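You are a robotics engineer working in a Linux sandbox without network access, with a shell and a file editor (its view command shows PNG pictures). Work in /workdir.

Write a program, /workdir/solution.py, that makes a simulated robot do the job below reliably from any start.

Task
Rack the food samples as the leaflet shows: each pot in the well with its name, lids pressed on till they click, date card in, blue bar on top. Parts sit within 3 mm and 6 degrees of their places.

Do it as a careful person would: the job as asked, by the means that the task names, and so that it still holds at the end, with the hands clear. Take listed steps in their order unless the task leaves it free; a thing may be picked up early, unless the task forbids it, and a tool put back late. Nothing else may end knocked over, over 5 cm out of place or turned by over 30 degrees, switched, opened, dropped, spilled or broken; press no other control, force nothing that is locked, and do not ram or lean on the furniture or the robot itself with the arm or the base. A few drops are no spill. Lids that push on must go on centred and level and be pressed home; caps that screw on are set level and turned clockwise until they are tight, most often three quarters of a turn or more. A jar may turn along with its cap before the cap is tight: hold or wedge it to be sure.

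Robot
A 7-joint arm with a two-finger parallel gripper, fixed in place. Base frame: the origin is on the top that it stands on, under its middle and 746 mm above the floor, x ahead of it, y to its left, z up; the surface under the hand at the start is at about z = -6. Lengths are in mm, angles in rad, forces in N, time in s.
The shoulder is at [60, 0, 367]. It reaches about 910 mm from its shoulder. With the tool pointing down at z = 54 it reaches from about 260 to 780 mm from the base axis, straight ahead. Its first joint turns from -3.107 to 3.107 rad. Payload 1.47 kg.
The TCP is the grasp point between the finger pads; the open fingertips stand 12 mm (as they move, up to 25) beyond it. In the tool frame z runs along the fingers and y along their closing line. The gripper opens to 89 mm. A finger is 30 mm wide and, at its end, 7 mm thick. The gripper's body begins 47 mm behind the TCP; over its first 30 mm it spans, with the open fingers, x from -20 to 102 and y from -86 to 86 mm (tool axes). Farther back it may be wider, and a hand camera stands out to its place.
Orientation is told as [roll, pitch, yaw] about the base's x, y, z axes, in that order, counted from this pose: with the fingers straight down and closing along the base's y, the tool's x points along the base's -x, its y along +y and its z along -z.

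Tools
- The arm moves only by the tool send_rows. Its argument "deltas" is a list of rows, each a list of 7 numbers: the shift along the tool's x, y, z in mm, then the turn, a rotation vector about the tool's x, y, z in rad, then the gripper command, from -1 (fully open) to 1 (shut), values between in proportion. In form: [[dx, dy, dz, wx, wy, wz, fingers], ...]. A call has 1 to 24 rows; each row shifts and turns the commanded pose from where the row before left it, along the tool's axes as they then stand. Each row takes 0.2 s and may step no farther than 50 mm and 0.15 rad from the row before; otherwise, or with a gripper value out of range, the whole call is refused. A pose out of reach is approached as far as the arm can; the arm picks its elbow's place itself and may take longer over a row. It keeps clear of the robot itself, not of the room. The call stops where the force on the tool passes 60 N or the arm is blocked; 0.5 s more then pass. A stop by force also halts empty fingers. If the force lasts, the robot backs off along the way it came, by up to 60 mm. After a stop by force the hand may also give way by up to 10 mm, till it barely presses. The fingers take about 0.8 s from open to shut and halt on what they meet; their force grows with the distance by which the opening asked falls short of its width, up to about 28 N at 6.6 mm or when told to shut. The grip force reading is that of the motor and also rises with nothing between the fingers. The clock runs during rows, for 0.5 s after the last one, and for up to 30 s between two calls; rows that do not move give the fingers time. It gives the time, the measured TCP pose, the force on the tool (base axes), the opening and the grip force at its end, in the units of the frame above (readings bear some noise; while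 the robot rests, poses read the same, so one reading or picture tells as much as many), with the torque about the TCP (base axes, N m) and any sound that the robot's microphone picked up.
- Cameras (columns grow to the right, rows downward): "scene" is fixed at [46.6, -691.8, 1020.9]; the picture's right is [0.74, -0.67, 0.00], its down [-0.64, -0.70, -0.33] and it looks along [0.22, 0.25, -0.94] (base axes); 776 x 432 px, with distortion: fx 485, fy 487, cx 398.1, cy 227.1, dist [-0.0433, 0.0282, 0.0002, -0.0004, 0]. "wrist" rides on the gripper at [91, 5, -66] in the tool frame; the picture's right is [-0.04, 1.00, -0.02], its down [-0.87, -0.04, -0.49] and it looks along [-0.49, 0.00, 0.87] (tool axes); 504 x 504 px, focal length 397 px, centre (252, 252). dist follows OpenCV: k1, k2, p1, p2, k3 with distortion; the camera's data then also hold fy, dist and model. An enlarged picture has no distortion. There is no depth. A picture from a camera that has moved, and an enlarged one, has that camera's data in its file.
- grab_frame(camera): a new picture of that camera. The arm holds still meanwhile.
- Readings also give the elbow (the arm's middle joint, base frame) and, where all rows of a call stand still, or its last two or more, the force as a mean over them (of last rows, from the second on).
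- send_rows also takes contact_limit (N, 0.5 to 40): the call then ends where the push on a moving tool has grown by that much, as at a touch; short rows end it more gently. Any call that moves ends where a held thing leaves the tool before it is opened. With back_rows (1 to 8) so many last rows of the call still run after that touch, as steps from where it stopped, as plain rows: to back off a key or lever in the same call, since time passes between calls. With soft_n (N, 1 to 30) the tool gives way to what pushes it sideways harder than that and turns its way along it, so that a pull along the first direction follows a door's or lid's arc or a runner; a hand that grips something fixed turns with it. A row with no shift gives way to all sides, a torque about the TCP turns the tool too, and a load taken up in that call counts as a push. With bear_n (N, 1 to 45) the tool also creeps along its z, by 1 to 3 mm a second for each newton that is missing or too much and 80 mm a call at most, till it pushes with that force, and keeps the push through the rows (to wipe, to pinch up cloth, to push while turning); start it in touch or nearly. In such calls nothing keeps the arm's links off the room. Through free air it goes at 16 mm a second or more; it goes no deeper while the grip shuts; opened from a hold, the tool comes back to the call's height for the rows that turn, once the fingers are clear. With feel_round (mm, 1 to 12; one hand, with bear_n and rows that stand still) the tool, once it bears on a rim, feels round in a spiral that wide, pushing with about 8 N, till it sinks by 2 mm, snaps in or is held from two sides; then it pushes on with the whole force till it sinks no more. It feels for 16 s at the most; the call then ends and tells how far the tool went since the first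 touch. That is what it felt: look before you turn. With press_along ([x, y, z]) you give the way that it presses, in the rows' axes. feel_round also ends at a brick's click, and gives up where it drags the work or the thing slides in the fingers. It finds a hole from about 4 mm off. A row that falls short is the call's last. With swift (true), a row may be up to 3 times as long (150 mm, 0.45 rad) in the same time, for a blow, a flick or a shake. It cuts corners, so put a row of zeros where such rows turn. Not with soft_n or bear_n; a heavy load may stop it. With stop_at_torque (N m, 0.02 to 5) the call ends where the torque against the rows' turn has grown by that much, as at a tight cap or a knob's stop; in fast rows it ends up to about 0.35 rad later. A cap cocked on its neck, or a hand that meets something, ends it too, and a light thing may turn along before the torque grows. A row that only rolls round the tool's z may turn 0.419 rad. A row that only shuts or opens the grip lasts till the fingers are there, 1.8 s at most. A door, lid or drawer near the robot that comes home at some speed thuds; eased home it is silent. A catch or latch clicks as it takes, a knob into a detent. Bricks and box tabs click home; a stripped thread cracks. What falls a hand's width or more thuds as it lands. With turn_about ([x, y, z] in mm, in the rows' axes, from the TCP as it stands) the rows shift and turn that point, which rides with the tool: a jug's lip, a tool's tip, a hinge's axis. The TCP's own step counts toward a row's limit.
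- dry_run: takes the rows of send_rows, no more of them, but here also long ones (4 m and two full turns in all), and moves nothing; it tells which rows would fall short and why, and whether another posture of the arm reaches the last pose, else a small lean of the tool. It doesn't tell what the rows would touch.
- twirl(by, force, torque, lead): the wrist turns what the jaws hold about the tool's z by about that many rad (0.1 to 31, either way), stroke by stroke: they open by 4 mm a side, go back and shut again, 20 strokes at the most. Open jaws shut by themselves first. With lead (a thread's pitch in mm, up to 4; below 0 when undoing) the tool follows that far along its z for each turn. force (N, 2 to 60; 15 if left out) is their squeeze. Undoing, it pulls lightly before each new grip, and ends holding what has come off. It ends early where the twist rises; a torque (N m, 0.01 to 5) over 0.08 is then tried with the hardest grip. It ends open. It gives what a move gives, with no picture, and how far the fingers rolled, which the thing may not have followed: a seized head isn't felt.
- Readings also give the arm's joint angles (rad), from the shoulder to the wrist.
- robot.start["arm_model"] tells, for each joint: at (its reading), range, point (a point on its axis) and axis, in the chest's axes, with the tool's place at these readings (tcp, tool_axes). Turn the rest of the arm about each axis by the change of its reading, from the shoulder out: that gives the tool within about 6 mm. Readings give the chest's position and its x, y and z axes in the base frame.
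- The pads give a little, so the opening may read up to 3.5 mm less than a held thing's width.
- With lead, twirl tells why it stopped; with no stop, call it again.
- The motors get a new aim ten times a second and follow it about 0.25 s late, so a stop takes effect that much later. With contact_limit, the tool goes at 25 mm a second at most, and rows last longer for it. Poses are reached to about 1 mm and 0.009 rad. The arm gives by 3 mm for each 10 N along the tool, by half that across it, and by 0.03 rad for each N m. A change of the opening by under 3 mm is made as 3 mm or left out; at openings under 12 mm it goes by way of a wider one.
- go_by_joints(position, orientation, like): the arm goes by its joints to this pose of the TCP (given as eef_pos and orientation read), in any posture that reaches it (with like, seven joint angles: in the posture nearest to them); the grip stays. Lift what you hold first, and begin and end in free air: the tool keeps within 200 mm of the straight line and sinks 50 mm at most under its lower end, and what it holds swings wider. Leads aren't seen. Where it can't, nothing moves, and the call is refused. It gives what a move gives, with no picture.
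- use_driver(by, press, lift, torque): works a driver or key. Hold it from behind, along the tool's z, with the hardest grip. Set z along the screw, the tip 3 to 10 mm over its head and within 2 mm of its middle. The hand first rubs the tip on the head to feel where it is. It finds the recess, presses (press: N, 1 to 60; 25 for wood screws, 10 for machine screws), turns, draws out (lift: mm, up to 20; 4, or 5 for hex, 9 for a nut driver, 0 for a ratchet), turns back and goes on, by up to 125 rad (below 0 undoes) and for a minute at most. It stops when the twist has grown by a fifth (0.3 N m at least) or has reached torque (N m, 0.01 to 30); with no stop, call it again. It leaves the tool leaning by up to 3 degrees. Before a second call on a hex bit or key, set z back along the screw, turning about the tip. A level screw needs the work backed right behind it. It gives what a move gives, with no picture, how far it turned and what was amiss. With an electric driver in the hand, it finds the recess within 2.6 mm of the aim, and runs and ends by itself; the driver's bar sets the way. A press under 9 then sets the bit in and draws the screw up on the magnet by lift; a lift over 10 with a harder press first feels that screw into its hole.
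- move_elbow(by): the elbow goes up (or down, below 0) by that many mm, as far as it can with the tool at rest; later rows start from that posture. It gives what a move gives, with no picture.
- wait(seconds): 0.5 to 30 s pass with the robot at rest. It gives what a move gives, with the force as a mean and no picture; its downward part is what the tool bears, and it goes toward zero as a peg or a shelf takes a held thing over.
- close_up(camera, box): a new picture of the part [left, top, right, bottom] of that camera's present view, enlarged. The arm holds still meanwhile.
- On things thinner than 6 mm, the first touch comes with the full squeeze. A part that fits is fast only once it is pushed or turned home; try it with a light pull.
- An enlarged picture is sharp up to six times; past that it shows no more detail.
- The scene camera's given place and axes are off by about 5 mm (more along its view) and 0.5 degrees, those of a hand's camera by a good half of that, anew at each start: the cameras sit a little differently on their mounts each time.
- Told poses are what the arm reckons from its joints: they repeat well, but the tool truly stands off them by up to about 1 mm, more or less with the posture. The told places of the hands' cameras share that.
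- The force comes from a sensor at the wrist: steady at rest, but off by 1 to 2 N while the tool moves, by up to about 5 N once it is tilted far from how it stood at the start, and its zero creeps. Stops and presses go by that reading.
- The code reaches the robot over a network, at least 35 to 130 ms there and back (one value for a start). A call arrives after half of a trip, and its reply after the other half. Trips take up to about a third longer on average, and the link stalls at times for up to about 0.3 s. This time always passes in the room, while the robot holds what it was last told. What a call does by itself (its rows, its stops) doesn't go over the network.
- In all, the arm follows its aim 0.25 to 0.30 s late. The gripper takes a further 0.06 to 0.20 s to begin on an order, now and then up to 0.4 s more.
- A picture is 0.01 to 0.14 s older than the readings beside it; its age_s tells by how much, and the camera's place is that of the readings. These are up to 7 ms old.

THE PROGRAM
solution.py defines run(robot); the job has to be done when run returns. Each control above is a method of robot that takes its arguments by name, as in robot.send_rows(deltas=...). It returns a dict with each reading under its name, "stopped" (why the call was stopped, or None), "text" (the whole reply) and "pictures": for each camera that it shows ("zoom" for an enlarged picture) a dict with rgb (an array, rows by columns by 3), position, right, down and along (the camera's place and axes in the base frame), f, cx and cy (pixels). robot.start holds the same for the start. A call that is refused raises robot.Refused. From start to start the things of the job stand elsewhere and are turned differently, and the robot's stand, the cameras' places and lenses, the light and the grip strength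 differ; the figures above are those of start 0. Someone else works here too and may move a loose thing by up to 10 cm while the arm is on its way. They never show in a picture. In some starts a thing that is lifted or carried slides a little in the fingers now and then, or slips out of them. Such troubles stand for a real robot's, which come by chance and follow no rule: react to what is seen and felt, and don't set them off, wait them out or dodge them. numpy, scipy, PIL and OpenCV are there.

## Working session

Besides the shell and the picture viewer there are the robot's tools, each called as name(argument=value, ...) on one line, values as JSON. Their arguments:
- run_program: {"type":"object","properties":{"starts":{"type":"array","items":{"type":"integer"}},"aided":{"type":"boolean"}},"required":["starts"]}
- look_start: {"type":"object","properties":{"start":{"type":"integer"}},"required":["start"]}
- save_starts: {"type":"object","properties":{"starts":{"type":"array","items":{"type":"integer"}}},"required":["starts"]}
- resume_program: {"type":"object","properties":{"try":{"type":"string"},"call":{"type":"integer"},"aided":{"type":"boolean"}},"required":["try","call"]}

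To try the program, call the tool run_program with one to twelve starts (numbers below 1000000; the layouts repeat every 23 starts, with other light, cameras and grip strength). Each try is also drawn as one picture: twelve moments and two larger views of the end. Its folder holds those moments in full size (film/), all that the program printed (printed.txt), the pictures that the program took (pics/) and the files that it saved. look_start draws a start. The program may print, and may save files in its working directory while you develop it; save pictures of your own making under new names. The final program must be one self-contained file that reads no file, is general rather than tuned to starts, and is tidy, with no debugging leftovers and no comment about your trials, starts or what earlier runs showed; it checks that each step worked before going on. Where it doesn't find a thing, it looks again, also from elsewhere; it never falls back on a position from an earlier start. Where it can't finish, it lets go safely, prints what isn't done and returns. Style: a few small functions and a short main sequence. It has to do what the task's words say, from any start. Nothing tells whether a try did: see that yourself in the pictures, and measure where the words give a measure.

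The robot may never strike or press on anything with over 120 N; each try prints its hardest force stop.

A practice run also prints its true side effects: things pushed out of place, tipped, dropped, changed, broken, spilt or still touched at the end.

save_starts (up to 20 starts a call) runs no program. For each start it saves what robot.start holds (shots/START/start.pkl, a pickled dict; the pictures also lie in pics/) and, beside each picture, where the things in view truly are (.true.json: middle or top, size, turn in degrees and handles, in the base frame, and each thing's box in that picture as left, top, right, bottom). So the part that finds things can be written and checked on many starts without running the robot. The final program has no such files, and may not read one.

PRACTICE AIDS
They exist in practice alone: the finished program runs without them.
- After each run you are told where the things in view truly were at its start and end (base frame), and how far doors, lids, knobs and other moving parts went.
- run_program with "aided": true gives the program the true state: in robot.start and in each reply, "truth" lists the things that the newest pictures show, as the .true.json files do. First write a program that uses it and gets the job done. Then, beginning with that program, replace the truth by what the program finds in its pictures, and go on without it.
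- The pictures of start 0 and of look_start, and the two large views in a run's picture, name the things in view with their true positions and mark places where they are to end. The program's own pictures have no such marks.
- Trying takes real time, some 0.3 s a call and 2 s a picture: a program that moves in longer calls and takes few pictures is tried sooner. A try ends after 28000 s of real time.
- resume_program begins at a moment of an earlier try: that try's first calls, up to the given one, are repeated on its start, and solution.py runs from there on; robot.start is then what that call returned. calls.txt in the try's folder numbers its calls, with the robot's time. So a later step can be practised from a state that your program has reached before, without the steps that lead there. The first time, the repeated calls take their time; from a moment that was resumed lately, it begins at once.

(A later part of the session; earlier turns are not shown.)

run_program(starts=[35,19,20,33,27,72,41,38,53,67], aided=true)

```text
start 35: the program ran to its end; ended at 539 s after 338 calls; force stops 0; side effects: none; picture: runs/026_start35/film.png
truly, at the start (base frame, mm): sample rack middle [294.0, 318.0, 41.0], turned -1.0 degrees; stew sample pot middle [-8.0, 273.0, 25.0], turned -145.0 degrees; rice sample pot middle [198.0, 451.0, 25.0], turned 133.0 degrees; peas sample pot middle [89.0, 424.0, 25.0], turned 167.0 degrees; beetroot sample pot middle [302.0, 77.0, 25.0], turned 88.0 degrees; custard sample pot middle [-66.0, 367.0, 25.0], turned -116.0 degrees; date card middle [358.0, 517.0, 54.0], turned 14.0 degrees; keeper bar middle [255.0, 193.0, 14.0], turned 14.0 degrees; pot lid middle [586.0, 272.0, 6.0], turned 141.0 degrees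; pot lid middle [694.0, 245.0, 6.0], turned -151.0 degrees; pot lid middle [600.0, 187.0, 6.0], turned -68.0 degrees; pot lid middle [662.0, 357.0, 6.0], turned -161.0 degrees; pot lid middle [496.0, 540.0, 6.0], turned -41.0 degrees; leaflet middle [210.0, 645.0, 123.0], turned 4.0 degrees; card stand middle [357.0, 520.0, 11.0], turned 14.0 degrees
truly, at the end (base frame, mm): sample rack middle [294.0, 318.0, 41.0], turned -1.0 degrees; date card middle [294.0, 359.0, 61.0], turned -1.0 degrees; keeper bar middle [294.0, 319.0, 79.0], turned 0.0 degrees; pot lid middle [240.0, 321.0, 58.0], turned 81.0 degrees; pot lid middle [293.0, 320.0, 58.0], turned -166.0 degrees; pot lid middle [401.0, 318.0, 58.0], turned -83.0 degrees; pot lid middle [187.0, 322.0, 58.0], turned 168.0 degrees; pot lid middle [348.0, 318.0, 58.0], turned -87.0 degrees; card stand middle [357.0, 520.0, 11.0], turned 14.0 degrees; leaflet middle [210.0, 645.0, 123.0], turned 4.0 degrees

start 19: the program ran to its end; ended at 645 s after 414 calls; force stops 0; side effects: none; picture: runs/026_start19/film.png
truly, at the start (base frame, mm): sample rack middle [400.0, -133.0, 39.0], turned -47.0 degrees; stew sample pot middle [272.0, 211.0, 21.0], turned 149.0 degrees; rice sample pot middle [192.0, -309.0, 21.0], turned -8.0 degrees; peas sample pot middle [167.0, -197.0, 21.0], turned -99.0 degrees; beetroot sample pot middle [494.0, -19.0, 21.0], turned -52.0 degrees; custard sample pot middle [199.0, 31.0, 21.0], turned 47.0 degrees; date card middle [570.0, -151.0, 54.0], turned -32.0 degrees; keeper bar middle [323.0, -249.0, 8.0], turned -43.0 degrees; pot lid middle [682.0, -421.0, -1.0], turned 138.0 degrees; pot lid middle [263.0, -429.0, -1.0], turned -115.0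 degrees; pot lid middle [742.0, -285.0, -1.0], turned -139.0 degrees; pot lid middle [370.0, -436.0, -1.0], turned -108.0 degrees; pot lid middle [592.0, -329.0, -1.0], turned 158.0 degrees; card stand middle [572.0, -149.0, 4.0], turned -32.0 degrees
truly, at the end (base frame, mm): sample rack middle [400.0, -133.0, 39.0], turned -47.0 degrees; stew sample pot middle [317.0, -42.0, 33.0], turned 57.0 degrees; rice sample pot middle [358.0, -86.0, 33.0], turned 6.0 degrees; peas sample pot middle [402.0, -133.0, 33.0], turned -85.0 degrees; beetroot sample pot middle [443.0, -177.0, 33.0], turned 6.0 degrees; custard sample pot middle [485.0, -222.0, 33.0], turned -46.0 degrees; date card middle [438.0, -97.0, 62.0], turned -47.0 degrees; keeper bar middle [402.0, -132.0, 82.0], turned -47.0 degrees; pot lid middle [443.0, -177.0, 58.0], turned 92.0 degrees; pot lid middle [358.0, -86.0, 58.0], turned -101.0 degrees; pot lid middle [402.0, -133.0, 58.0], turned -146.0 degrees; pot lid middle [317.0, -42.0, 58.0], turned -94.0 degrees; pot lid middle [485.0, -222.0, 58.0], turned 144.0 degrees; card stand middle [571.0, -149.0, 4.0], turned -32.0 degrees; leaflet middle [656.0, 18.0, 133.0], turned -49.0 degrees

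start 20: the program ran to its end; ended at 659 s after 401 calls; force stops 0; side effects: none; picture: runs/026_start20/film.png
truly, at the start (base frame, mm): sample rack middle [440.0, -38.0, 44.0], turned -48.0 degrees; stew sample pot middle [178.0, 163.0, 27.0], turned 178.0 degrees; rice sample pot middle [192.0, 66.0, 27.0], turned -108.0 degrees; peas sample pot middle [262.0, 282.0, 27.0], turned -81.0 degrees; beetroot sample pot middle [313.0, 160.0, 27.0], turned -123.0 degrees; custard sample pot middle [473.0, 141.0, 27.0], turned 92.0 degrees; date card middle [614.0, -65.0, 60.0], turned -51.0 degrees; keeper bar middle [314.0, -136.0, 13.0], turned 144.0 degrees; pot lid middle [472.0, -330.0, 4.0], turned -164.0 degrees; pot lid middle [806.0, -164.0, 4.0], turned 50.0 degrees; pot lid middle [418.0, -409.0, 4.0], turned -118.0 degrees; pot lid middle [657.0, -353.0, 4.0], turned -152.0 degrees; pot lid middle [683.0, -241.0, 4.0], turned -27.0 degrees; card stand middle [616.0, -63.0, 10.0], turned -51.0 degrees
truly, at the end (base frame, mm): sample rack middle [440.0, -38.0, 44.0], turned -48.0 degrees; date card middle [478.0, -2.0, 67.0], turned -48.0 degrees; keeper bar middle [441.0, -36.0, 88.0], turned 132.0 degrees; pot lid middle [360.0, 55.0, 64.0], turned -152.0 degrees; pot lid middle [525.0, -127.0, 64.0], turned 47.0 degrees; pot lid middle [483.0, -82.0, 64.0], turned -122.0 degrees; pot lid middle [400.0, 9.0, 64.0], turned -170.0 degrees; pot lid middle [443.0, -36.0, 64.0], turned -60.0 degrees; card stand middle [616.0, -63.0, 10.0], turned -51.0 degrees; leaflet middle [683.0, 151.0, 138.0], turned -52.0 degrees

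start 33: the program ran to its end; ended at 632 s after 401 calls; force stops 0; side effects: none; picture: runs/026_start33/film.png
truly, at the start (base frame, mm): sample rack middle [466.0, -204.0, 35.0], turned -49.0 degrees; stew sample pot middle [286.0, 156.0, 19.0], turned 114.0 degrees; rice sample pot middle [371.0, 6.0, 19.0], turned -39.0 degrees; peas sample pot middle [278.0, -342.0, 19.0], turned 35.0 degrees; beetroot sample pot middle [195.0, -83.0, 19.0], turned -177.0 degrees; custard sample pot middle [179.0, -282.0, 19.0], turned -48.0 degrees; date card middle [656.0, -199.0, 48.0], turned -67.0 degrees; keeper bar middle [343.0, -263.0, 8.0], turned -42.0 degrees; pot lid middle [658.0, -423.0, 0.0], turned -50.0 degrees; pot lid middle [361.0, -379.0, 0.0], turned 57.0 degrees; pot lid middle [584.0, -115.0, 0.0], turned 169.0 degrees; pot lid middle [506.0, -548.0, 0.0], turned 149.0 degrees; pot lid middle [632.0, -488.0, 0.0], turned 151.0 degrees; leaflet middle [618.0, 67.0, 117.0], turned -39.0 degrees; card stand middle [654.0, -200.0, 5.0], turned -67.0 degrees
truly, at the end (base frame, mm): sample rack middle [467.0, -204.0, 35.0], turned -49.0 degrees; stew sample pot middle [397.0, -120.0, 30.0], turned 35.0 degrees; rice sample pot middle [434.0, -162.0, 30.0], turned -89.0 degrees; peas sample pot middle [469.0, -203.0, 30.0], turned 61.0 degrees; beetroot sample pot middle [503.0, -243.0, 30.0], turned 164.0 degrees; custard sample pot middle [539.0, -285.0, 30.0], turned -36.0 degrees; date card middle [497.0, -177.0, 55.0], turned -49.0 degrees; keeper bar middle [468.0, -202.0, 74.0], turned -49.0 degrees; pot lid middle [503.0, -243.0, 53.0], turned -40.0 degrees; pot lid middle [469.0, -203.0, 52.0], turned 114.0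 degrees; pot lid middle [397.0, -120.0, 52.0], turned -136.0 degrees; pot lid middle [434.0, -162.0, 52.0], turned 145.0 degrees; pot lid middle [539.0, -285.0, 52.0], turned 147.0 degrees; leaflet middle [618.0, 67.0, 117.0], turned -39.0 degrees; card stand middle [654.0, -200.0, 5.0], turned -67.0 degrees

start 27: the program ran to its end; ended at 612 s after 381 calls; force stops 0; side effects: none; picture: runs/026_start27/film.png
truly, at the start (base frame, mm): sample rack middle [327.0, -359.0, 43.0], turned -87.0 degrees; stew sample pot middle [229.0, -58.0, 27.0], turned -132.0 degrees; rice sample pot middle [150.0, -342.0, 27.0], turned -62.0 degrees; peas sample pot middle [401.0, -66.0, 27.0], turned 85.0 degrees; beetroot sample pot middle [475.0, -236.0, 27.0], turned 18.0 degrees; custard sample pot middle [532.0, -45.0, 27.0], turned 148.0 degrees; date card middle [470.0, -372.0, 58.0], turned -81.0 degrees; keeper bar middle [90.0, -404.0, 14.0], turned -93.0 degrees; pot lid middle [452.0, -505.0, 6.0], turned 72.0 degrees; pot lid middle [390.0, -692.0, 6.0], turned -29.0 degrees; pot lid middle [216.0, -705.0, 6.0], turned 169.0 degrees; pot lid middle [207.0, -631.0, 6.0], turned -100.0 degrees; pot lid middle [432.0, -572.0, 6.0], turned -106.0 degrees; leaflet middle [621.0, -324.0, 131.0], turned -90.0 degrees; card stand middle [473.0, -372.0, 11.0], turned -81.0 degrees
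truly, at the end (base frame, mm): sample rack middle [327.0, -359.0, 43.0], turned -87.0 degrees; date card middle [377.0, -356.0, 65.0], turned -87.0 degrees; keeper bar middle [329.0, -360.0, 84.0], turned -87.0 degrees; pot lid middle [326.0, -301.0, 62.0], turned 75.0 degrees; pot lid middle [328.0, -359.0, 62.0], turned -86.0 degrees; pot lid middle [333.0, -474.0, 62.0], turned 156.0 degrees; pot lid middle [330.0, -416.0, 62.0], turned -113.0 degrees; pot lid middle [323.0, -243.0, 62.0], turned -132.0 degrees; card stand middle [473.0, -372.0, 11.0], turned -81.0 degrees; leaflet middle [621.0, -324.0, 131.0], turned -90.0 degrees

start 72: the program ran to its end; ended at 624 s after 383 calls; force stops 0; side effects: none; picture: runs/026_start72/film.png
truly, at the start (base frame, mm): sample rack middle [456.0, -108.0, 39.0], turned -46.0 degrees; stew sample pot middle [447.0, 88.0, 22.0], turned -95.0 degrees; rice sample pot middle [260.0, 178.0, 22.0], turned 22.0 degrees; peas sample pot middle [223.0, -158.0, 22.0], turned 110.0 degrees; beetroot sample pot middle [329.0, 150.0, 22.0], turned 142.0 degrees; date card middle [621.0, -94.0, 53.0], turned -40.0 degrees; keeper bar middle [396.0, -187.0, 9.0], turned -45.0 degrees; pot lid middle [311.0, -211.0, 0.0], turned 97.0 degrees; pot lid middle [341.0, -335.0, 0.0], turned 78.0 degrees; pot lid middle [515.0, -366.0, 0.0], turned -150.0 degrees; pot lid middle [681.0, -372.0, 0.0], turned 87.0 degrees; pot lid middle [604.0, -424.0, 0.0], turned -155.0 degrees; card stand middle [623.0, -92.0, 5.0], turned -40.0 degrees
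truly, at the end (base frame, mm): sample rack middle [456.0, -108.0, 39.0], turned -46.0 degrees; stew sample pot middle [374.0, -20.0, 33.0], turned -124.0 degrees; rice sample pot middle [415.0, -63.0, 33.0], turned -38.0 degrees; peas sample pot middle [458.0, -106.0, 33.0], turned 110.0 degrees; beetroot sample pot middle [498.0, -149.0, 33.0], turned 66.0 degrees; custard sample pot middle [541.0, -192.0, 33.0], turned 87.0 degrees; date card middle [489.0, -75.0, 61.0], turned -46.0 degrees; keeper bar middle [458.0, -107.0, 82.0], turned -46.0 degrees; pot lid middle [458.0, -106.0, 58.0], turned 36.0 degrees; pot lid middle [416.0, -63.0, 59.0], turned 76.0 degrees; pot lid middle [541.0, -192.0, 58.0], turned -135.0 degrees; pot lid middle [374.0, -20.0, 58.0], turned 57.0 degrees; pot lid middle [498.0, -149.0, 59.0], turned -146.0 degrees; card stand middle [623.0, -92.0, 5.0], turned -40.0 degrees; leaflet middle [647.0, 106.0, 129.0], turned -46.0 degrees

start 41: the program ran to its end; ended at 665 s after 421 calls; force stops 0; side effects: none; picture: runs/026_start41/film.png
truly, at the start (base frame, mm): sample rack middle [359.0, 291.0, 45.0], turned -98.0 degrees; stew sample pot middle [159.0, 392.0, 27.0], turned -52.0 degrees; rice sample pot middle [223.0, 503.0, 27.0], turned 63.0 degrees; peas sample pot middle [390.0, 725.0, 27.0], turned 124.0 degrees; beetroot sample pot middle [540.0, 485.0, 27.0], turned -12.0 degrees; custard sample pot middle [429.0, 562.0, 27.0], turned 179.0 degrees; date card middle [443.0, 100.0, 60.0], turned -110.0 degrees; keeper bar middle [241.0, 212.0, 14.0], turned -101.0 degrees; pot lid middle [159.0, 6.0, 5.0], turned -97.0 degrees; pot lid middle [324.0, -93.0, 5.0], turned -140.0 degrees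; pot lid middle [474.0, 282.0, 5.0], turned 39.0 degrees; pot lid middle [338.0, 62.0, 5.0], turned -152.0 degrees; pot lid middle [128.0, 325.0, 5.0], turned -130.0 degrees; card stand middle [446.0, 99.0, 11.0], turned -110.0 degrees; leaflet middle [661.0, 285.0, 138.0], turned -101.0 degrees
truly, at the end (base frame, mm): sample rack middle [359.0, 291.0, 45.0], turned -98.0 degrees; stew sample pot middle [376.0, 411.0, 39.0], turned -42.0 degrees; rice sample pot middle [368.0, 350.0, 39.0], turned 72.0 degrees; peas sample pot middle [360.0, 290.0, 39.0], turned 145.0 degrees; beetroot sample pot middle [352.0, 229.0, 39.0], turned 11.0 degrees; custard sample pot middle [344.0, 168.0, 39.0], turned -157.0 degrees; date card middle [405.0, 284.0, 68.0], turned -97.0 degrees; keeper bar middle [361.0, 291.0, 89.0], turned -97.0 degrees; pot lid middle [344.0, 168.0, 64.0], turned 16.0 degrees; pot lid middle [352.0, 229.0, 64.0], turned -41.0 degrees; pot lid middle [368.0, 350.0, 64.0], turned 137.0 degrees; pot lid middle [360.0, 290.0, 64.0], turned 6.0 degrees; pot lid middle [376.0, 412.0, 66.0], turned -121.0 degrees; card stand middle [446.0, 99.0, 11.0], turned -110.0 degrees; leaflet middle [661.0, 285.0, 138.0], turned -101.0 degrees

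start 38: the program ran to its end; ended at 410 s after 261 calls; force stops 0; side effects: none; picture: runs/026_start38/film.png
truly, at the start (base frame, mm): sample rack middle [516.0, 282.0, 41.0], turned -121.0 degrees; stew sample pot middle [295.0, 287.0, 25.0], turned 45.0 degrees; rice sample pot middle [636.0, 247.0, 25.0], turned -176.0 degrees; peas sample pot middle [314.0, 460.0, 25.0], turned 96.0 degrees; beetroot sample pot middle [807.0, 401.0, 25.0], turned -8.0 degrees; custard sample pot middle [691.0, 503.0, 25.0], turned 134.0 degrees; date card middle [541.0, 64.0, 56.0], turned -103.0 degrees; keeper bar middle [411.0, 291.0, 13.0], turned -119.0 degrees; pot lid middle [320.0, 93.0, 4.0], turned -50.0 degrees; pot lid middle [331.0, -41.0, 4.0], turned 26.0 degrees; pot lid middle [429.0, -102.0, 4.0], turned -49.0 degrees; pot lid middle [184.0, 269.0, 4.0], turned 0.0 degrees; pot lid middle [402.0, 35.0, 4.0], turned -43.0 degrees; card stand middle [544.0, 63.0, 10.0], turned -103.0 degrees; leaflet middle [719.0, 59.0, 128.0], turned -120.0 degrees
truly, at the end (base frame, mm): sample rack middle [516.0, 282.0, 41.0], turned -121.0 degrees; rice sample pot middle [547.0, 330.0, 36.0], turned -146.0 degrees; peas sample pot middle [518.0, 282.0, 36.0], turned 96.0 degrees; beetroot sample pot middle [488.0, 232.0, 36.0], turned 20.0 degrees; custard sample pot middle [460.0, 183.0, 36.0], turned 148.0 degrees; date card middle [541.0, 64.0, 56.0], turned -103.0 degrees; keeper bar middle [411.0, 291.0, 13.0], turned -119.0 degrees; pot lid middle [320.0, 93.0, 4.0], turned -50.0 degrees; pot lid middle [331.0, -41.0, 4.0], turned 26.0 degrees; pot lid middle [575.0, 379.0, 60.0], turned 24.0 degrees; pot lid middle [515.0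, 315.0, 56.0], turned -36.0 degrees; pot lid middle [402.0, 35.0, 4.0], turned -43.0 degrees
Stopped: the lid was not found. Not done: lids, date card, bar.

start 53: the program ran to its end; ended at 411 s after 262 calls; force stops 0; side effects: none; picture: runs/026_start53/film.png
truly, at the start (base frame, mm): sample rack middle [419.0, 34.0, 39.0], turned -33.0 degrees; stew sample pot middle [519.0, 120.0, 24.0], turned -141.0 degrees; rice sample pot middle [298.0, -169.0, 24.0], turned 15.0 degrees; peas sample pot middle [254.0, 366.0, 24.0], turned 156.0 degrees; beetroot sample pot middle [394.0, 310.0, 24.0], turned 80.0 degrees; custard sample pot middle [442.0, 198.0, 24.0], turned -75.0 degrees; date card middle [637.0, -42.0, 53.0], turned -39.0 degrees; keeper bar middle [364.0, -66.0, 13.0], turned -39.0 degrees; pot lid middle [542.0, -207.0, 4.0], turned -55.0 degrees; pot lid middle [413.0, -226.0, 4.0], turned 55.0 degrees; pot lid middle [500.0, -275.0, 4.0], turned 60.0 degrees; pot lid middle [651.0, -127.0, 4.0], turned -98.0 degrees; pot lid middle [629.0, -258.0, 4.0], turned -101.0 degrees; card stand middle [638.0, -40.0, 9.0], turned -39.0 degrees
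truly, at the end (base frame, mm): sample rack middle [419.0, 34.0, 39.0], turned -33.0 degrees; peas sample pot middle [419.0, 36.0, 34.0], turned 63.0 degrees; beetroot sample pot middle [465.0, 7.0, 34.0], turned 7.0 degrees; custard sample pot middle [510.0, -25.0, 34.0], turned -109.0 degrees; date card middle [637.0, -42.0, 53.0], turned -39.0 degrees; keeper bar middle [362.0, -68.0, 13.0], turned -40.0 degrees; pot lid middle [542.0, -207.0, 4.0], turned -55.0 degrees; pot lid middle [384.0, 58.0, 60.0], turned 51.0 degrees; pot lid middle [500.0, -275.0, 4.0], turned 60.0 degrees; pot lid middle [629.0, -258.0, 4.0], turned -101.0 degrees
Stopped: the lid was not found. Not done: lids, date card, bar.

start 67: the program ran to its end; ended at 767 s after 461 calls; force stops 0; side effects: none; picture: runs/026_start67/film.png
truly, at the start (base frame, mm): sample rack middle [141.0, -383.0, 41.0], turned -95.0 degrees; stew sample pot middle [304.0, -363.0, 25.0], turned 144.0 degrees; rice sample pot middle [-32.0, -338.0, 25.0], turned -26.0 degrees; peas sample pot middle [257.0, -64.0, 25.0], turned -39.0 degrees; custard sample pot middle [306.0, -244.0, 25.0], turned 88.0 degrees; date card middle [282.0, -516.0, 55.0], turned -116.0 degrees; keeper bar middle [38.0, -354.0, 13.0], turned -92.0 degrees; pot lid middle [-90.0, -530.0, 5.0], turned 101.0 degrees; pot lid middle [154.0, -624.0, 5.0], turned 57.0 degrees; pot lid middle [-47.0, -687.0, 5.0], turned 87.0 degrees; pot lid middle [126.0, -710.0, 5.0], turned -144.0 degrees; pot lid middle [52.0, -596.0, 5.0], turned -63.0 degrees; card stand middle [284.0, -517.0, 10.0], turned -116.0 degrees; leaflet middle [458.0, -261.0, 125.0], turned -88.0 degrees
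truly, at the end (base frame, mm): sample rack middle [141.0, -383.0, 41.0], turned -95.0 degrees; stew sample pot middle [152.0, -274.0, 36.0], turned 109.0 degrees; rice sample pot middle [147.0, -327.0, 36.0], turned 29.0 degrees; peas sample pot middle [143.0, -382.0, 36.0], turned -7.0 degrees; beetroot sample pot middle [138.0, -437.0, 36.0], turned -13.0 degrees; custard sample pot middle [134.0, -492.0, 36.0], turned 49.0 degrees; date card middle [183.0, -386.0, 61.0], turned -95.0 degrees; keeper bar middle [143.0, -383.0, 80.0], turned -95.0 degrees; pot lid middle [147.0, -327.0, 59.0], turned 110.0 degrees; pot lid middle [143.0, -382.0, 59.0], turned 36.0 degrees; pot lid middle [138.0, -437.0, 59.0], turned 97.0 degrees; pot lid middle [134.0, -492.0, 59.0], turned -146.0 degrees; pot lid middle [152.0, -274.0, 59.0], turned -71.0 degrees; card stand middle [284.0, -517.0, 10.0], turned -116.0 degrees
```

```bash
cd /workdir/dev && python3 brief.py '026_*'; cat src/g_task.py
```

```text
026_start19 pot:d2.1,m0.63,u138 lid:d1.4,m0.87 card:d0.7,m0.92 bar:d0.7,m0.72 | re | re | #138 take the hand did not arrive (stopped in row 7: the held thing left the too | search custard | re | #159 set_down the hand did not arrive (stopped in row 11: the held thing left th | search custard | lid 8.5 | re | re
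026_start20 pot:d2.4,m0.64,u103 lid:d1.0,m0.91 card:d0.7,m0.97 bar:d0.8,m0.80 | re | stew 2.8 | re | #137 insert the hand did not arrive (stopped in row 23: the held thing left the  | search beetroot | #174 take the custard is not between the fingers | search custard | re | bar 2.6
026_start27 pot:d1.6,m0.71,u9 lid:d0.7,m0.00 card:d1.1,m0.83 bar:d0.9,m0.70 | re | #159 take the lid is not between the fingers | search lid | re
026_start33 pot:d1.0,m0.80,u3 lid:d1.4,m0.91 card:d1.5,m0.92 bar:d0.6,m0.80 | search peas | re | lid 8.1 | lid 6.3 | re | re
026_start35 pot:d1.5,m0.78,u4 lid:d1.6,m0.89 card:d1.2,m0.95 bar:d1.2,m0.77 | lid 7.2 | lid 7.0
026_start38 pot:d1.1,m0.78,u6 lid:d1.5,m0.00 | re | re | lid 7.0 | search lid | #259 search the lid was not found
026_start41 pot:d1.2,m0.82,u3 lid:d1.0,m0.86 card:d1.1,m0.94 bar:d1.3,m0.11 | re | lid 8.7 | re | #388 insert the hand did not arrive (stopped in row 1: the held thing left the t | search bar
026_start53 pot:d2.1,m0.69,u48 lid:d7.9,m0.00 | #106 insert the hand did not arrive (stopped in row 10: the held thing left the  | search beetroot | #189 insert the hand did not arrive (stopped in row 11: the held thing left the  | search lid | search lid | #260 search the lid was not found
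026_start67 pot:d4.6,m0.67,u56 lid:d1.1,m0.93 card:d1.0,m0.97 bar:d0.4,m0.88 | re | #87 set_down the hand did not arrive (stopped in row 18: the held thing left th | search peas | re | #129 set_down the hand did not arrive (stopped in row 7: the held thing left the | search peas | re | peas 4.1 | re | lid 8.2 | lid 8.3
026_start72 pot:d1.0,m0.71,u11 lid:d1.3,m0.89 card:d0.5,m0.81 bar:d0.3,m0.83 | re | re | re | lid 8.6 | lid 8.2 | feel | lid 8.5


# ---------------------------------------------------------------- taking and placing

# Where a thing ends on the rack: the height of its foot, and the height at which it first meets its seat.
SEATS = {"pot": (11.0, BLOCK_TOP), "lid": (57.0, 67.0), "card": (11.0, SLOT[2]), "bar": (69.0, 89.0)}
# How far under a thing's width the fingers are told to shut: the pots are thin and crack in a hard grip.
SQUEEZE = {"pot": 4.5, "lid": 6.0, "card": 9.0, "bar": 8.0}
# The share of its outline that a seated thing has to show.
LEAST_MATCH = {"pot": 0.45, "lid": 0.55, "card": 0.68, "bar": 0.58}
# Offsets at which a seat is tried, along the thing's x and y.
PROBES = [(0, 0), (0, 0), (1.2, 0), (-1.2, 0), (0, 1), (0, -1), (2.4, 0), (-2.4, 0)]
# The hand's pitch before and after it turns a thing by a quarter.
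RIGHTING = (1.1 - QUARTER, 1.1)
PRESS = 46.0
TRIES = 7


def approach(bench, thing, seat, caution):
    """Comes over a thing and measures it there, till it lies as expected. Gives the plan for taking it."""
    bench.arm.grip(jaws_for(thing, 11))
    for _ in range(4):
        load, grasp, onward = plan_grasp(thing, seat, bench.besides(thing), caution)
        bench.ease_elbow(grasp)
        bench.go(backed(grasp, HOVER))
        before, view = replace(thing), bench.look()
        if not recognise(bench, thing, [view], close=True):
            search(bench, thing)
        elif np.linalg.norm(thing.foot - before.foot) < 8 and thing.pitch == before.pitch:
            thing.fallen = thing.pitch != 0 or thing.kind == "lid" and is_hollow(view, thing)
            poses = grasps_of(thing, load, int(np.cos(grasp[3] - thing.yaw) < 0))
            return load, poses[np.argmax(np.cos(poses[:, 3] - grasp[3]))], onward
    raise Trouble(f"the {thing.name} could not be measured")


def take(bench, thing, load, grasp):
    """Closes the fingers on a thing and lifts it off its place."""
    arm, width = bench.arm, jaws_for(thing, 0)
    arm.move(backed(grasp, HOVER - 10))
    if arm.touch(grasp, 8.0, 5.0) and np.linalg.norm(arm.at - grasp[:3]) > 2.5:
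        raise Trouble(f"the fingers met something at the {thing.name}")
    if arm.grip(max(width - SQUEEZE[thing.kind], 0)) > width + 3 or not arm.holds:
        raise Trouble(f"the {thing.name} is not between the fingers")
    bench.held, bench.load, bench.grasp = thing, load, grasp
    bench.things.remove(thing)
    lifted = shifted(grasp, (24 if thing.kind == "card" else 5) * UP)
    outward = max(-np.tan(grasp[4]), 0) * way(grasp[3])  # fingers that lean back may be under the robot's stand
    arm.move([lifted, shifted(lifted, (HANGS[thing.kind] + 5) * (UP + outward))], 8.0)


def lower(bench, pose, slack, force=4.0):
    """Lowers the hand or its load to a pose, or up to the slack below it, till it rests."""
    bench.arm.touch(shifted(pose, -slack * UP), force, 2.5)
    if bench.held and not bench.arm.holds:
        raise Trouble(f"the {bench.held.name} has slipped out")


def release(bench):
    """Opens the fingers, lifts them off and notes where the load was left."""
    pose = bench.arm.pose
    bench.held.settle(in_room(bench.load, pose))
    bench.things.append(bench.held)
    bench.arm.grip(jaws_for(bench.held, 6))
    bench.held = bench.load = None
    bench.arm.send(backed(pose, HOVER), 15.0)
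    bench.arm.rest()


def set_down(bench, pose):
    """Puts the load down on the table, or the card into its stand."""
    bench.go(shifted(pose, (80 if bench.held.kind == "card" else 32) * UP))
    lower(bench, pose, 6)
    release(bench)


def stand_aside(bench):
    """Stands the load on a free place; a fallen one is righted there by quarter turns, each with a new grip."""
    thing, lean = bench.held, bench.load.pitch - bench.grasp[4]
    pitches = RIGHTING if lean > -1 else RIGHTING[::-1]
    quarters = thing.fallen * (1 if thing.pitch else 2)
    loads = [grip_on(thing, pitch) for pitch in pitches[2 - quarters:]]
    holds = [(bench.load, lean)] + [(load, load.pitch - pitch) for load in loads for pitch in pitches]
    place, heading = free_spot(np.r_[thing.foot[:2], bench.rack.foot[2]], holds, bench.things)
    poses = [resting(load, place, heading, lean) for load, lean in holds]
    set_down(bench, poses[0])
    for load, grasp, pose in zip(loads, poses[1::2], poses[2::2]):
        bench.arm.grip(jaws_for(thing, 11))
        bench.go(backed(grasp, HOVER))
        take(bench, thing, load, grasp)
        set_down(bench, pose)
    thing.foot[2] = place[2]


def line_up(bench, place, heading):
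    """Measures the rack from close above it, and the card in the hand. Gives the pose that seats the load."""
    view, pose = bench.look(), bench.arm.pose
    if follow_rack(bench, [view]) < 0.4:
        raise Trouble("the rack is not where it was")
    if bench.held.kind == "card":
        bench.load = in_hand(refine(in_room(bench.load, pose), [view], (2, 1, 0, 0, 0, 0.02), (3, 2, 1))[0], pose)
    seat = seat_of(bench.held, bench.rack, place)
    return poses_for(bench.load, seat.foot, nearest_turn(seat.yaw, heading))


def is_home(bench, place, pose):
    """Whether the load is down in its seat. If the hand stands high, the camera tells: the load may have slid."""
    above, kind = bench.arm.at[2] - pose[2], bench.held.kind
    if above < 3.5:
        return above > -4.5
    seat, view = seat_of(bench.held, bench.rack, place), bench.look()
    deep, high = (refine(seat.nudged([0, 0, z - SEATS[kind][0], 0, 0, 0]), [view], (1, 1, 0, 0, 0, 0), (3, 1.5), bench.things)[1]
                  for z in SEATS[kind])
    return deep > max(high, LEAST_MATCH[kind])


def push_in(bench, place, pose):
    """Lowers the load gently, then firmly, then feeling round, and tells whether it came home."""
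    lower(bench, pose, 8)
    home = is_home(bench, place, pose)
    if home or bench.held.kind == "card":
        return home
    lower(bench, pose, 3, 10.0)
    if is_home(bench, place, pose):
        return True
    bench.arm.feel_round()
    return is_home(bench, place, pose)


def insert(bench, place, pose):
    """Brings the load over its seat and lowers it till it rests at the right depth."""
    arm, kind = bench.arm, bench.held.kind
    rise = bench.rack.scale * np.diff(SEATS[kind])[0]
    bench.go(shifted(pose, (rise + HANGS[kind] + 7) * UP))
    for x, y in PROBES if kind == "card" else PROBES[:2]:
        pose = shifted(line_up(bench, place, pose[3]), turn(pose[3]) @ [x, y, 0])
        arm.move(shifted(pose, (arm.at[2] - pose[2]) * UP), 10.0)
        if push_in(bench, place, pose):
            return
        arm.send(shifted(arm.pose, (max(pose[2] + rise - arm.at[2], 0) + 8) * UP), 10.0)
    raise Trouble(f"the {bench.held.name} did not go in")


def recover(bench):
    """Frees the hand after a mishap: what it still holds goes back to where it was."""
    arm, thing = bench.arm, bench.held
    if thing and arm.holds:
        arm.send(backed(arm.pose, 40), 15.0)
        arm.rest()
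        set_down(bench, bench.grasp)
    elif thing:
        release(bench)
    else:
        arm.grip(arm.reply["opening"] + 12)
        arm.send(backed(arm.pose, 40), 15.0)
        arm.rest()


def seat_of(thing, rack, place):
    yaw = nearest_turn(rack.yaw + QUARTER, thing.yaw) if thing.kind == "bar" else rack.yaw
    return Thing(thing.name, rack.at([*place[:2], SEATS[thing.kind][0]]), yaw, rack.scale)


def shows_seated(bench, thing, place, views):
    """Whether the views show the thing sitting at its place in the rack."""
    follow_rack(bench, views)
    seat = seat_of(thing, bench.rack, place)
    found, match = best_fit(seat, views, (2, 2, 0, 0), (3.5, 2, 1.2), bench.besides(thing))
    L("  -> seated", thing.name, _f(seat.local(found.foot)[:2]), round(match, 2), round(min(unlikeness(view, found) for view in views)) if thing.kind == "pot" else '')  # DEV
    return (match > LEAST_MATCH[thing.kind] and np.linalg.norm(found.foot - seat.foot) < 4.5
            and (thing.kind != "pot" or min(unlikeness(view, found) for view in views) < 20))


def bring(bench, thing, place):
    """Puts a thing at its place (x, y on the rack), and tries again after a mishap."""
    for attempt in range(TRIES):
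        try:
            load, grasp, onward = approach(bench, thing, seat_of(thing, bench.rack, place), 1 + attempt)
            take(bench, thing, load, grasp)
            if thing.fallen or onward is None:
                stand_aside(bench)
                continue
            insert(bench, place, onward)
            release(bench)
            if shows_seated(bench, thing, place, [bench.look()]):
                thing.foot[2] = seat_of(thing, bench.rack, place).foot[2]
                return
        except Trouble:
            recover(bench)
        if shows_seated(bench, thing, place, search(bench, bench.rack)):
            thing.settle(seat_of(thing, bench.rack, place))
            return
        thing.foot[2] = bench.rack.foot[2]
        search(bench, thing)
    raise Trouble(f"the {thing.name} is not in its place")


def press(bench, lid):
    """Presses a lid with the shut fingers, harder and harder, till it clicks or bears the full force."""
    arm, top = bench.arm, lid.at([0, 0, 13.5])
    tips = [Thing("lid", -fingertip(0.0) * UP - [15 * np.sign(pitch), 0, 0], pitch=pitch) for pitch in PITCHES[4:13]]
    poses = np.vstack([poses_for(tip, top, HEADINGS) for tip in tips])
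    pose = poses[np.argmin(effort(poses, bench.besides(lid), 0.0) + 15 * np.abs(poses[:, 4]) + 5 * (poses[:, 4] != 0)
                           + 0.2 * np.abs(spin(poses) - spin(arm.pose)))]
    arm.grip(0.0)
    bench.go(shifted(pose, 14 * UP))
    lower(bench, pose, 10)
    pose = arm.pose
    for depth in np.arange(4.0, 40.0, 2.5):
        if arm.send(shifted(pose, -depth * UP), 1.1) or arm.reply["ft_force"][2] > PRESS or arm.reply.get("heard"):
            break
        pose[:2] += 0.12 * np.array(arm.reply["ft_force"][:2])  # give way sideways, so as not to drag the rack
    arm.stay()
    arm.send(shifted(pose, HOVER * UP), 12.0)


def rack_up(bench, thing, place):
    bring(bench, thing, place)
    bench.rack.contents.append(thing)


def close_pot(bench, pot, lid):
    """Sets a lid on a pot and clicks it home; a lid that does not click is set on anew."""
    bench.arm.sounds = ""
    for _ in range(3):
        bring(bench, lid, bench.rack.local(pot.foot))
        press(bench, lid)
        if "snap" in bench.arm.sounds:
            bench.rack.contents.append(lid)
            return follow_rack(bench, [bench.look()])
    raise Trouble(f"the lid of the {pot.name} did not click")


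def let_go(bench):
    """Sets the load down on whatever is under it, and lifts the hand clear."""
    if bench.held:
        depth = in_room(bench.load, bench.arm.pose).foot[2] - bench.rack.foot[2]
        bench.arm.touch(shifted(bench.arm.pose, -depth * UP))
        release(bench)
    bench.arm.touch(backed(bench.arm.pose, HOVER), 10.0)


def run(robot):
    bench, left = Bench(robot), ["pots", "lids", "date card", "bar"]
    try:
        foods = find_rack(bench)
        survey(bench)
        for food, well in zip(foods, WELLS):
            rack_up(bench, *bench.named(food), well)
        left.remove("pots")
        for food, lid in zip(foods, bench.named("lid")):
            close_pot(bench, *bench.named(food), lid)
        left.remove("lids")
        search(bench, bench.rack)
        rack_up(bench, *bench.named("card"), SLOT)
        left.remove("date card")
        rack_up(bench, *bench.named("bar"), WELLS[2])
        search(bench, bench.rack)
    except (Trouble, robot.Refused) as trouble:
        print(f"Stopped: {trouble}. Not done: {', '.join(left)}.")
        let_go(bench)
```

```bash
cd /workdir/dev && cat src/a_motion.py src/f_bench.py; cat lg.sh
```

```text
"""Racks the food samples: pots into their wells, lids clicked on, date card in, keeper bar on top.

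Lengths are in mm. A pose of the hand is (x, y, z, heading, pitch): the hand camera stands out toward
the heading, the fingers lean that way by the pitch, and their closing line is always level.
"""
from dataclasses import dataclass, field, replace
from itertools import combinations, product

import cv2
import numpy as np
from scipy import ndimage
from scipy.optimize import least_squares, linear_sum_assignment
from scipy.sparse.csgraph import dijkstra
from scipy.spatial import cKDTree
from scipy.spatial.transform import Rotation

# ---------------------------------------------------------------- the robot

SHOULDER = np.array([60.0, 0.0, 367.0])
WRIST_BACK, WRIST_ASIDE = 247.0, 76.0
WRIST_NEAR, WRIST_FAR = 165.0, 644.0
FULL_OPEN = 88.9
MAX_SPIN = 2.7
QUARTER = np.pi / 2
UP = np.array([0.0, 0.0, 1.0])


class Trouble(Exception):
    """A step did not work."""


def wrap(angle):
    return (angle + np.pi) % (2 * np.pi) - np.pi


def nearest_turn(yaw, near):
    """The yaw or its opposite, whichever is nearer to another."""
    return near + wrap(2 * (yaw - near)) / 2


def way(angle):
    return np.stack([np.cos(angle), np.sin(angle), 0 * angle], -1)


def turn(yaw, pitch=0.0, roll=0.0):
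    angles = np.stack(np.broadcast_arrays(roll, pitch, yaw), -1)
    return Rotation.from_euler("xyz", angles.reshape(-1, 3)).as_matrix().reshape(*angles.shape, 3)


def axes(pose):
    """The tool's axes (columns) at one pose or at many."""
    return turn(pose[..., 3], -pose[..., 4], np.pi)


def bearing(point):
    """Distance and direction from the arm's first joint."""
    x, y = point[..., 0] - SHOULDER[0], point[..., 1]
    return np.hypot(x, y), np.arctan2(y, x)


def spin(pose):
    """How far the last joint stands from the middle of its range."""
    return wrap(pose[..., 3] - bearing(pose)[1])


def wrist(pose):
    return pose[..., :3] - WRIST_BACK * axes(pose)[..., 2]


def stretch(pose):
    """The distance from the shoulder to the end of the forearm."""
    along, arm = axes(pose)[..., 2], wrist(pose) - SHOULDER
    ahead = np.sum(arm * along, -1)
    aside = np.linalg.norm(arm - ahead[..., None] * along, axis=-1)
    return np.hypot(ahead, aside - WRIST_ASIDE)


def shifted(pose, step):
    return pose + step @ np.eye(3, 5)


def backed(pose, distance):
    return shifted(pose, -distance * axes(pose)[..., 2])


def sweep(start, end, count=20):
    """Poses from start to end round the base, the last joint keeping off its stop."""
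    ends = [np.r_[bearing(p), p[2], spin(p), p[4]] for p in (start, end)]
    reach, angle, z, twist, pitch = np.linspace(*ends, count).T
    return np.c_[SHOULDER[0] + reach * np.cos(angle), reach * np.sin(angle), z, angle + twist, pitch]


class Arm:
    """Turns poses into rows and keeps the last readings."""

    def __init__(self, robot):
        self.robot = robot
        self.width = FULL_OPEN
        self.sounds = ""
        self.note(robot.start, resync=True)

    def note(self, reply, resync=False):
        self.reply = reply
        self.sounds += str(reply.get("heard", ""))
        self.at = np.array(reply["eef_pos"], float)
        self.axes = turn(*reply["orientation"][::-1]) @ np.diag([-1.0, 1.0, -1.0])
        if resync:
            self.aim, self.aim_axes = self.at, self.axes
        elif reply["stopped"]:
            self.aim = self.at
            self.trust_axes(0.0 if "measured" in reply["stopped"] else 0.015)
        return reply["stopped"]

    @property
    def pose(self):
        yaw, pitch, _ = Rotation.from_matrix(self.axes).as_euler("ZYX")
        return np.r_[self.at, yaw, -pitch]

    @property
    def holds(self):
        return self.reply["opening"] > self.width + (1.5 if self.width else 0.2)

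    def row(self, step=(0, 0, 0), twist=(0, 0, 0)):
        return [float(v) for v in (*step, *twist, 1 - 2 * self.width / FULL_OPEN)]

    def rows_to(self, poses, pace):
        """The rows through these poses, and the aim after each."""
        rows, aims, at, now = [], [], self.aim, self.aim_axes
        for pose in np.atleast_2d(poses):
            step, twist = pose[:3] - at, Rotation.from_matrix(now.T @ axes(pose)).as_rotvec()
            count = 1 + int(max(np.linalg.norm(step) / pace, np.linalg.norm(twist) / 0.145))
            for _ in range(count):
                rows.append(self.row(now.T @ step / count, twist / count))
                at, now = at + step / count, now @ Rotation.from_rotvec(twist / count).as_matrix()
                aims.append((at, now))
        return rows, aims

    def send(self, poses, pace=40.0, **options):
        """Moves through the poses; gives the reason of a stop, if there was one."""
        rows, aims = self.rows_to(poses, pace)
        for first in range(0, len(rows), 24):
            self.aim, self.aim_axes = aims[first:first + 24][-1]
            if self.note(self.robot.send_rows(deltas=rows[first:first + 24], **options)):
                break
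        return self.reply["stopped"]

    def move(self, poses, pace=40.0):
        """A move through free air, which has to arrive."""
        goal = np.atleast_2d(poses)[-1]
        if not self.send(poses, pace) and np.linalg.norm(self.at - goal[:3]) > 3:
            self.rest()
            self.send(goal, pace)
        if self.reply["stopped"] or np.linalg.norm(self.at - goal[:3]) > 6:
            raise Trouble(f"the hand did not arrive ({self.note(self.reply, resync=True) or 'out of reach'})")

    def touch(self, pose, force=3.0, pace=4.0):
        """Goes gently toward the pose and tells whether it met something."""
        return bool(self.send(pose, pace, contact_limit=force))

    def stay(self, count=1, **options):
        return self.note(self.robot.send_rows(deltas=[self.row()] * count, **options))

    def rest(self):
        """Lets the arm settle in free air, where it shows how true the reckoned aim is."""
        self.stay()
        self.aim = self.aim + (self.at - self.aim) * np.where(np.abs(self.at - self.aim) > 1.2, 1.0, 0.3)
        self.trust_axes(0.012)

    def trust_axes(self, limit):
        if np.abs(self.axes - self.aim_axes).max() > limit:
            self.aim_axes = self.axes

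    def feel_round(self):
        """Bears down lightly and feels round for a seat."""
        self.stay(3, bear_n=6, feel_round=4, press_along=(-UP @ self.axes).tolist())
        self.note(self.reply, resync=True)

    def grip(self, width):
        """Sets the fingers and gives the opening that they came to."""
        self.width = min(width, FULL_OPEN)
        self.stay()
        return self.reply["opening"]

    def unwind(self, pose):
        """Goes to a pose in free air in the plain posture, elbow up."""
        like = [float(bearing(pose)[1]), 0.0, 0.0, 1.8, 0.0, 1.0, float(-spin(pose))]
        angles = Rotation.from_matrix(axes(pose) @ np.diag([-1.0, 1.0, -1.0])).as_euler("xyz")
        try:
            reply = self.robot.go_by_joints(position=pose[:3].tolist(), orientation=angles.tolist(), like=like)
        except self.robot.Refused:
            return self.move(sweep(self.pose, pose)[1:])
        self.aim, self.aim_axes = pose[:3], axes(pose)
        self.note(reply)



# ---------------------------------------------------------------- the robot at its table


class Bench:
    """The arm, its camera, and what is known of the things on the table."""

    def __init__(self, robot):
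        self.arm, self.mount, self.white = Arm(robot), np.zeros(6), 1.0
        self.things, self.rack, self.earlier = [Thing("robot", np.zeros(3))], None, []
        self.held = self.load = self.grasp = None
        camera = robot.start["pictures"]["wrist"]
        self.eye, self.gaze = np.array([camera["position"] - self.arm.at, camera["along"]]) @ self.arm.axes

    def named(self, *names):
        return [thing for thing in self.things if thing.name in names]

    def besides(self, thing):
        return [other for other in self.things if other is not thing]

    def look(self):
        self.arm.rest()
        picture = self.arm.robot.grab_frame(camera="wrist")["pictures"]["wrist"]
        return View(dict(picture, tcp=self.arm.at), self.arm.axes, self.arm.reply["opening"], self.mount, self.white)

    def sight(self, point, distance, heading, pitch):
        """The pose that puts a point in the middle of the picture."""
        pose = np.r_[point, heading, pitch]
        return shifted(pose, -axes(pose) @ (self.eye + distance * self.gaze))

    def look_down(self, point, height):
        """A view of a point from as straight above as is easy for the arm."""
        radius, angle = np.clip(bearing(point), [230, -2.3], [800, 1.8])
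        aside = radius - np.clip(radius, 440, 700)
        pitch = np.arctan2(-self.gaze[0], self.gaze[2]) + np.arctan2(aside, height)
        if self.arm.at[2] < 300:
            self.go(self.perch(self.arm.at))
        self.swing(self.sight(SHOULDER * [1, 1, 0] + radius * way(angle), np.hypot(height, aside), angle, pitch))
        return self.look()

    def go(self, goal):
        """Moves to a pose clear of all things; close to the robot's plate it goes straight out and in."""
        stops, width = [self.arm.pose, goal], self.arm.reply["opening"]
        if self.load and self.load.kind == "bar":
            stops[1:1] = [way_out(pose, self.things, width, self.load) for pose in stops]
        elif np.linalg.norm((goal - stops[0])[:2]) > 40:
            if self.load and self.load.kind in ROUND:
                poses = low_carry(*stops, self.things, self.load, self.rack.foot[2])
                return self.arm.move(route(poses, self.things, width, self.load), 48.0)
            stops[1:1] = [shifted(pose, (260 - bearing(pose)[0]) * way(bearing(pose)[1]))
                          for pose in stops if bearing(pose)[0] < 220]
        self.arm.move(np.vstack([route(leg, self.things, width, self.load) for leg in map(sweep, stops, stops[1:])]), 48.0)

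    def swing(self, goal):
        """Goes to a high pose by the joints, through a nearer one if the wall is in the way."""
        path = sweep(self.arm.pose, drawn_in(goal, self.things))
        inner = drawn_in(path, self.things)
        apart = np.linalg.norm(inner - path, axis=1)
        if apart.max() > 20:
            self.arm.unwind(inner[np.argmax(apart)])
        self.arm.unwind(path[-1])

    def perch(self, near):
        """An easy pose above all things."""
        angle = np.clip(bearing(near)[1], -2.0, 1.7)
        return drawn_in(np.r_[SHOULDER + 510 * way(angle) - 22 * UP, angle, 0.0], self.things)

    def ease_elbow(self, toward):
        """Puts the arm into its plain posture, if it is high up or its elbow has drifted aside."""
        if self.arm.at[2] < 300 and abs(self.arm.reply["joint angles"][2]) > 0.9:
            self.go(self.perch(self.arm.at))
        if self.arm.at[2] > 300:
            self.swing(self.perch(toward))


def find_rack(bench):
    """Finds and measures the rack, and reads which food each well is for."""
    bench.arm.move(shifted(bench.arm.pose, (350 - bench.arm.at[2]) * UP))
    start = bearing(bench.arm.pose)[1]
    for angle in sorted(np.arange(-2.0, 1.9, 0.4), key=lambda angle: abs(angle - 0.7 * start)):
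        rack = spot_rack(bench.look_down(SHOULDER + 440 * way(angle), 700))
        if rack is None:
            continue
        middle = rack.at(WELLS[2])
        views = [bench.look_down(middle, 650), bench.look_down(middle, 450)]
        for twist in (-2.1, -0.7, 0.7, 2.1):
            bench.swing(bench.sight(middle, 300, bearing(middle)[1] + twist, 0.0))
            views.append(bench.look())
        rack, mount, match = calibrate(views, rack)
        if match > 0.85:
            bench.rack, bench.mount, bench.white = rack, mount, white_of(views[1], rack)
            bench.things.append(rack)
            return read_strips(views, rack, bench.white)
    raise Trouble("the rack was not found")


def overview(bench, shift=0.0):
    """Views from above all round the rack."""
    places = [(0, -150), (-330, -130), (-330, 130), (0, 170), (300, 130), (300, -150)]
    return [bench.look_down(bench.rack.at([x * (1 + shift), y * (1 + shift), 0]), 600) for x, y in places]


def survey(bench):
    """Notes where the loose things are, and the leaflet with the wall behind it."""
    wanted = [*FOODS, *["lid"] * 5, "stand", "bar"]
    for shift in (0.0, 0.5, -0.4):
        views = overview(bench, shift)
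        bench.earlier += views
        if not bench.named("leaflet"):
            leaflet = spot_leaflet(views, bench.rack)
            bench.things += [leaflet, Thing("wall", leaflet.foot, leaflet.yaw)]
        for kind in ("lid", "bar", "pot", "stand"):
            for thing in spot(views, bench.rack, kind, bench.things):
                if thing.name in wanted:
                    wanted.remove(thing.name)
                    bench.things.append(thing)
        if not wanted:
            bench.things.append(card_in(*bench.named("stand"), bench.rack))
            return
    raise Trouble("not found: " + ", ".join(wanted))


def candidates(bench, thing, views, close=False):
    """Where the views seem to show a thing, surest first. From close by its last place is tried, from afar its side."""
    others = bench.besides(thing)
    fixed = [other for other in others if other.kind in ("robot", "rack", "leaflet", thing.kind)]
    return [found for found in spot(views, bench.rack, thing.kind, fixed, [thing] * close, bench.earlier * (not close))
            if found.name == thing.name and (not found.pitch or room_at(found.middle, others) > 9)]


def recognise(bench, thing, views, close=False):
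    """Measures a thing wherever the views show it, the card by its stand."""
    if thing.kind == "card":
        stand, = bench.named("stand")
        seen = recognise(bench, stand, views, close)
        thing.settle(card_in(stand, bench.rack))
        return seen
    found = candidates(bench, thing, views, close)
    if found:
        thing.settle(found[0])
    return bool(found)


def search(bench, thing):
    """Looks for a thing from above its last place, then all round. Gives the views that show it."""
    views = [bench.look_down(thing.foot, 450)]
    if recognise(bench, thing, views) and not thing.pitch:
        return views
    for shift in (0.0, 0.5):
        views += overview(bench, shift)
        if recognise(bench, thing, views):
            if thing.pitch:
                views = [bench.look_down(guess.middle, 380) for guess in candidates(bench, thing, views)[:3]]
            if not thing.pitch or recognise(bench, thing, views):
                return views
    raise Trouble(f"the {thing.name} was not found")


def follow_rack(bench, views):
    """Follows small shifts of the rack, which stands loose on the table. Gives how well it matches the views."""
    hiding = bench.things + [in_room(load, bench.arm.pose) for load in [bench.load] if load]
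    found, match = refine(bench.rack, views, (3, 3, 0, 0.02, 0, 0), hiding=hiding)
    if match > 0.75:
        bench.rack.settle(found)
    return match
#!/bin/bash
# lg.sh RUN FROM TO : log lines between call numbers
awk -v a=$2 -v b=$3 '/^    #/{n=substr($1,2)+0} n>=a&&n<=b' /workdir/runs/$1/log.txt | grep -v -E "^ +refine|^lower|^release|^line_up|^recognise|^approach|^plan_grasp|^shows_seated|send 1  .*F\[-?[01].0 -?[01].0 -?[01].0\] w[0-9.]*/[01] " | sed -E 's/\.0\b//g; s/-0\b([] ])/0\1/g; s/^ +//; s/STOP stopped in row ([0-9]+): the force on the tool changed.*/TOUCH \1/; s/; the commanded.*//; s/\{.contact_limit.: ([0-9]+)\}/cl\1/' | cut -c1-190
```

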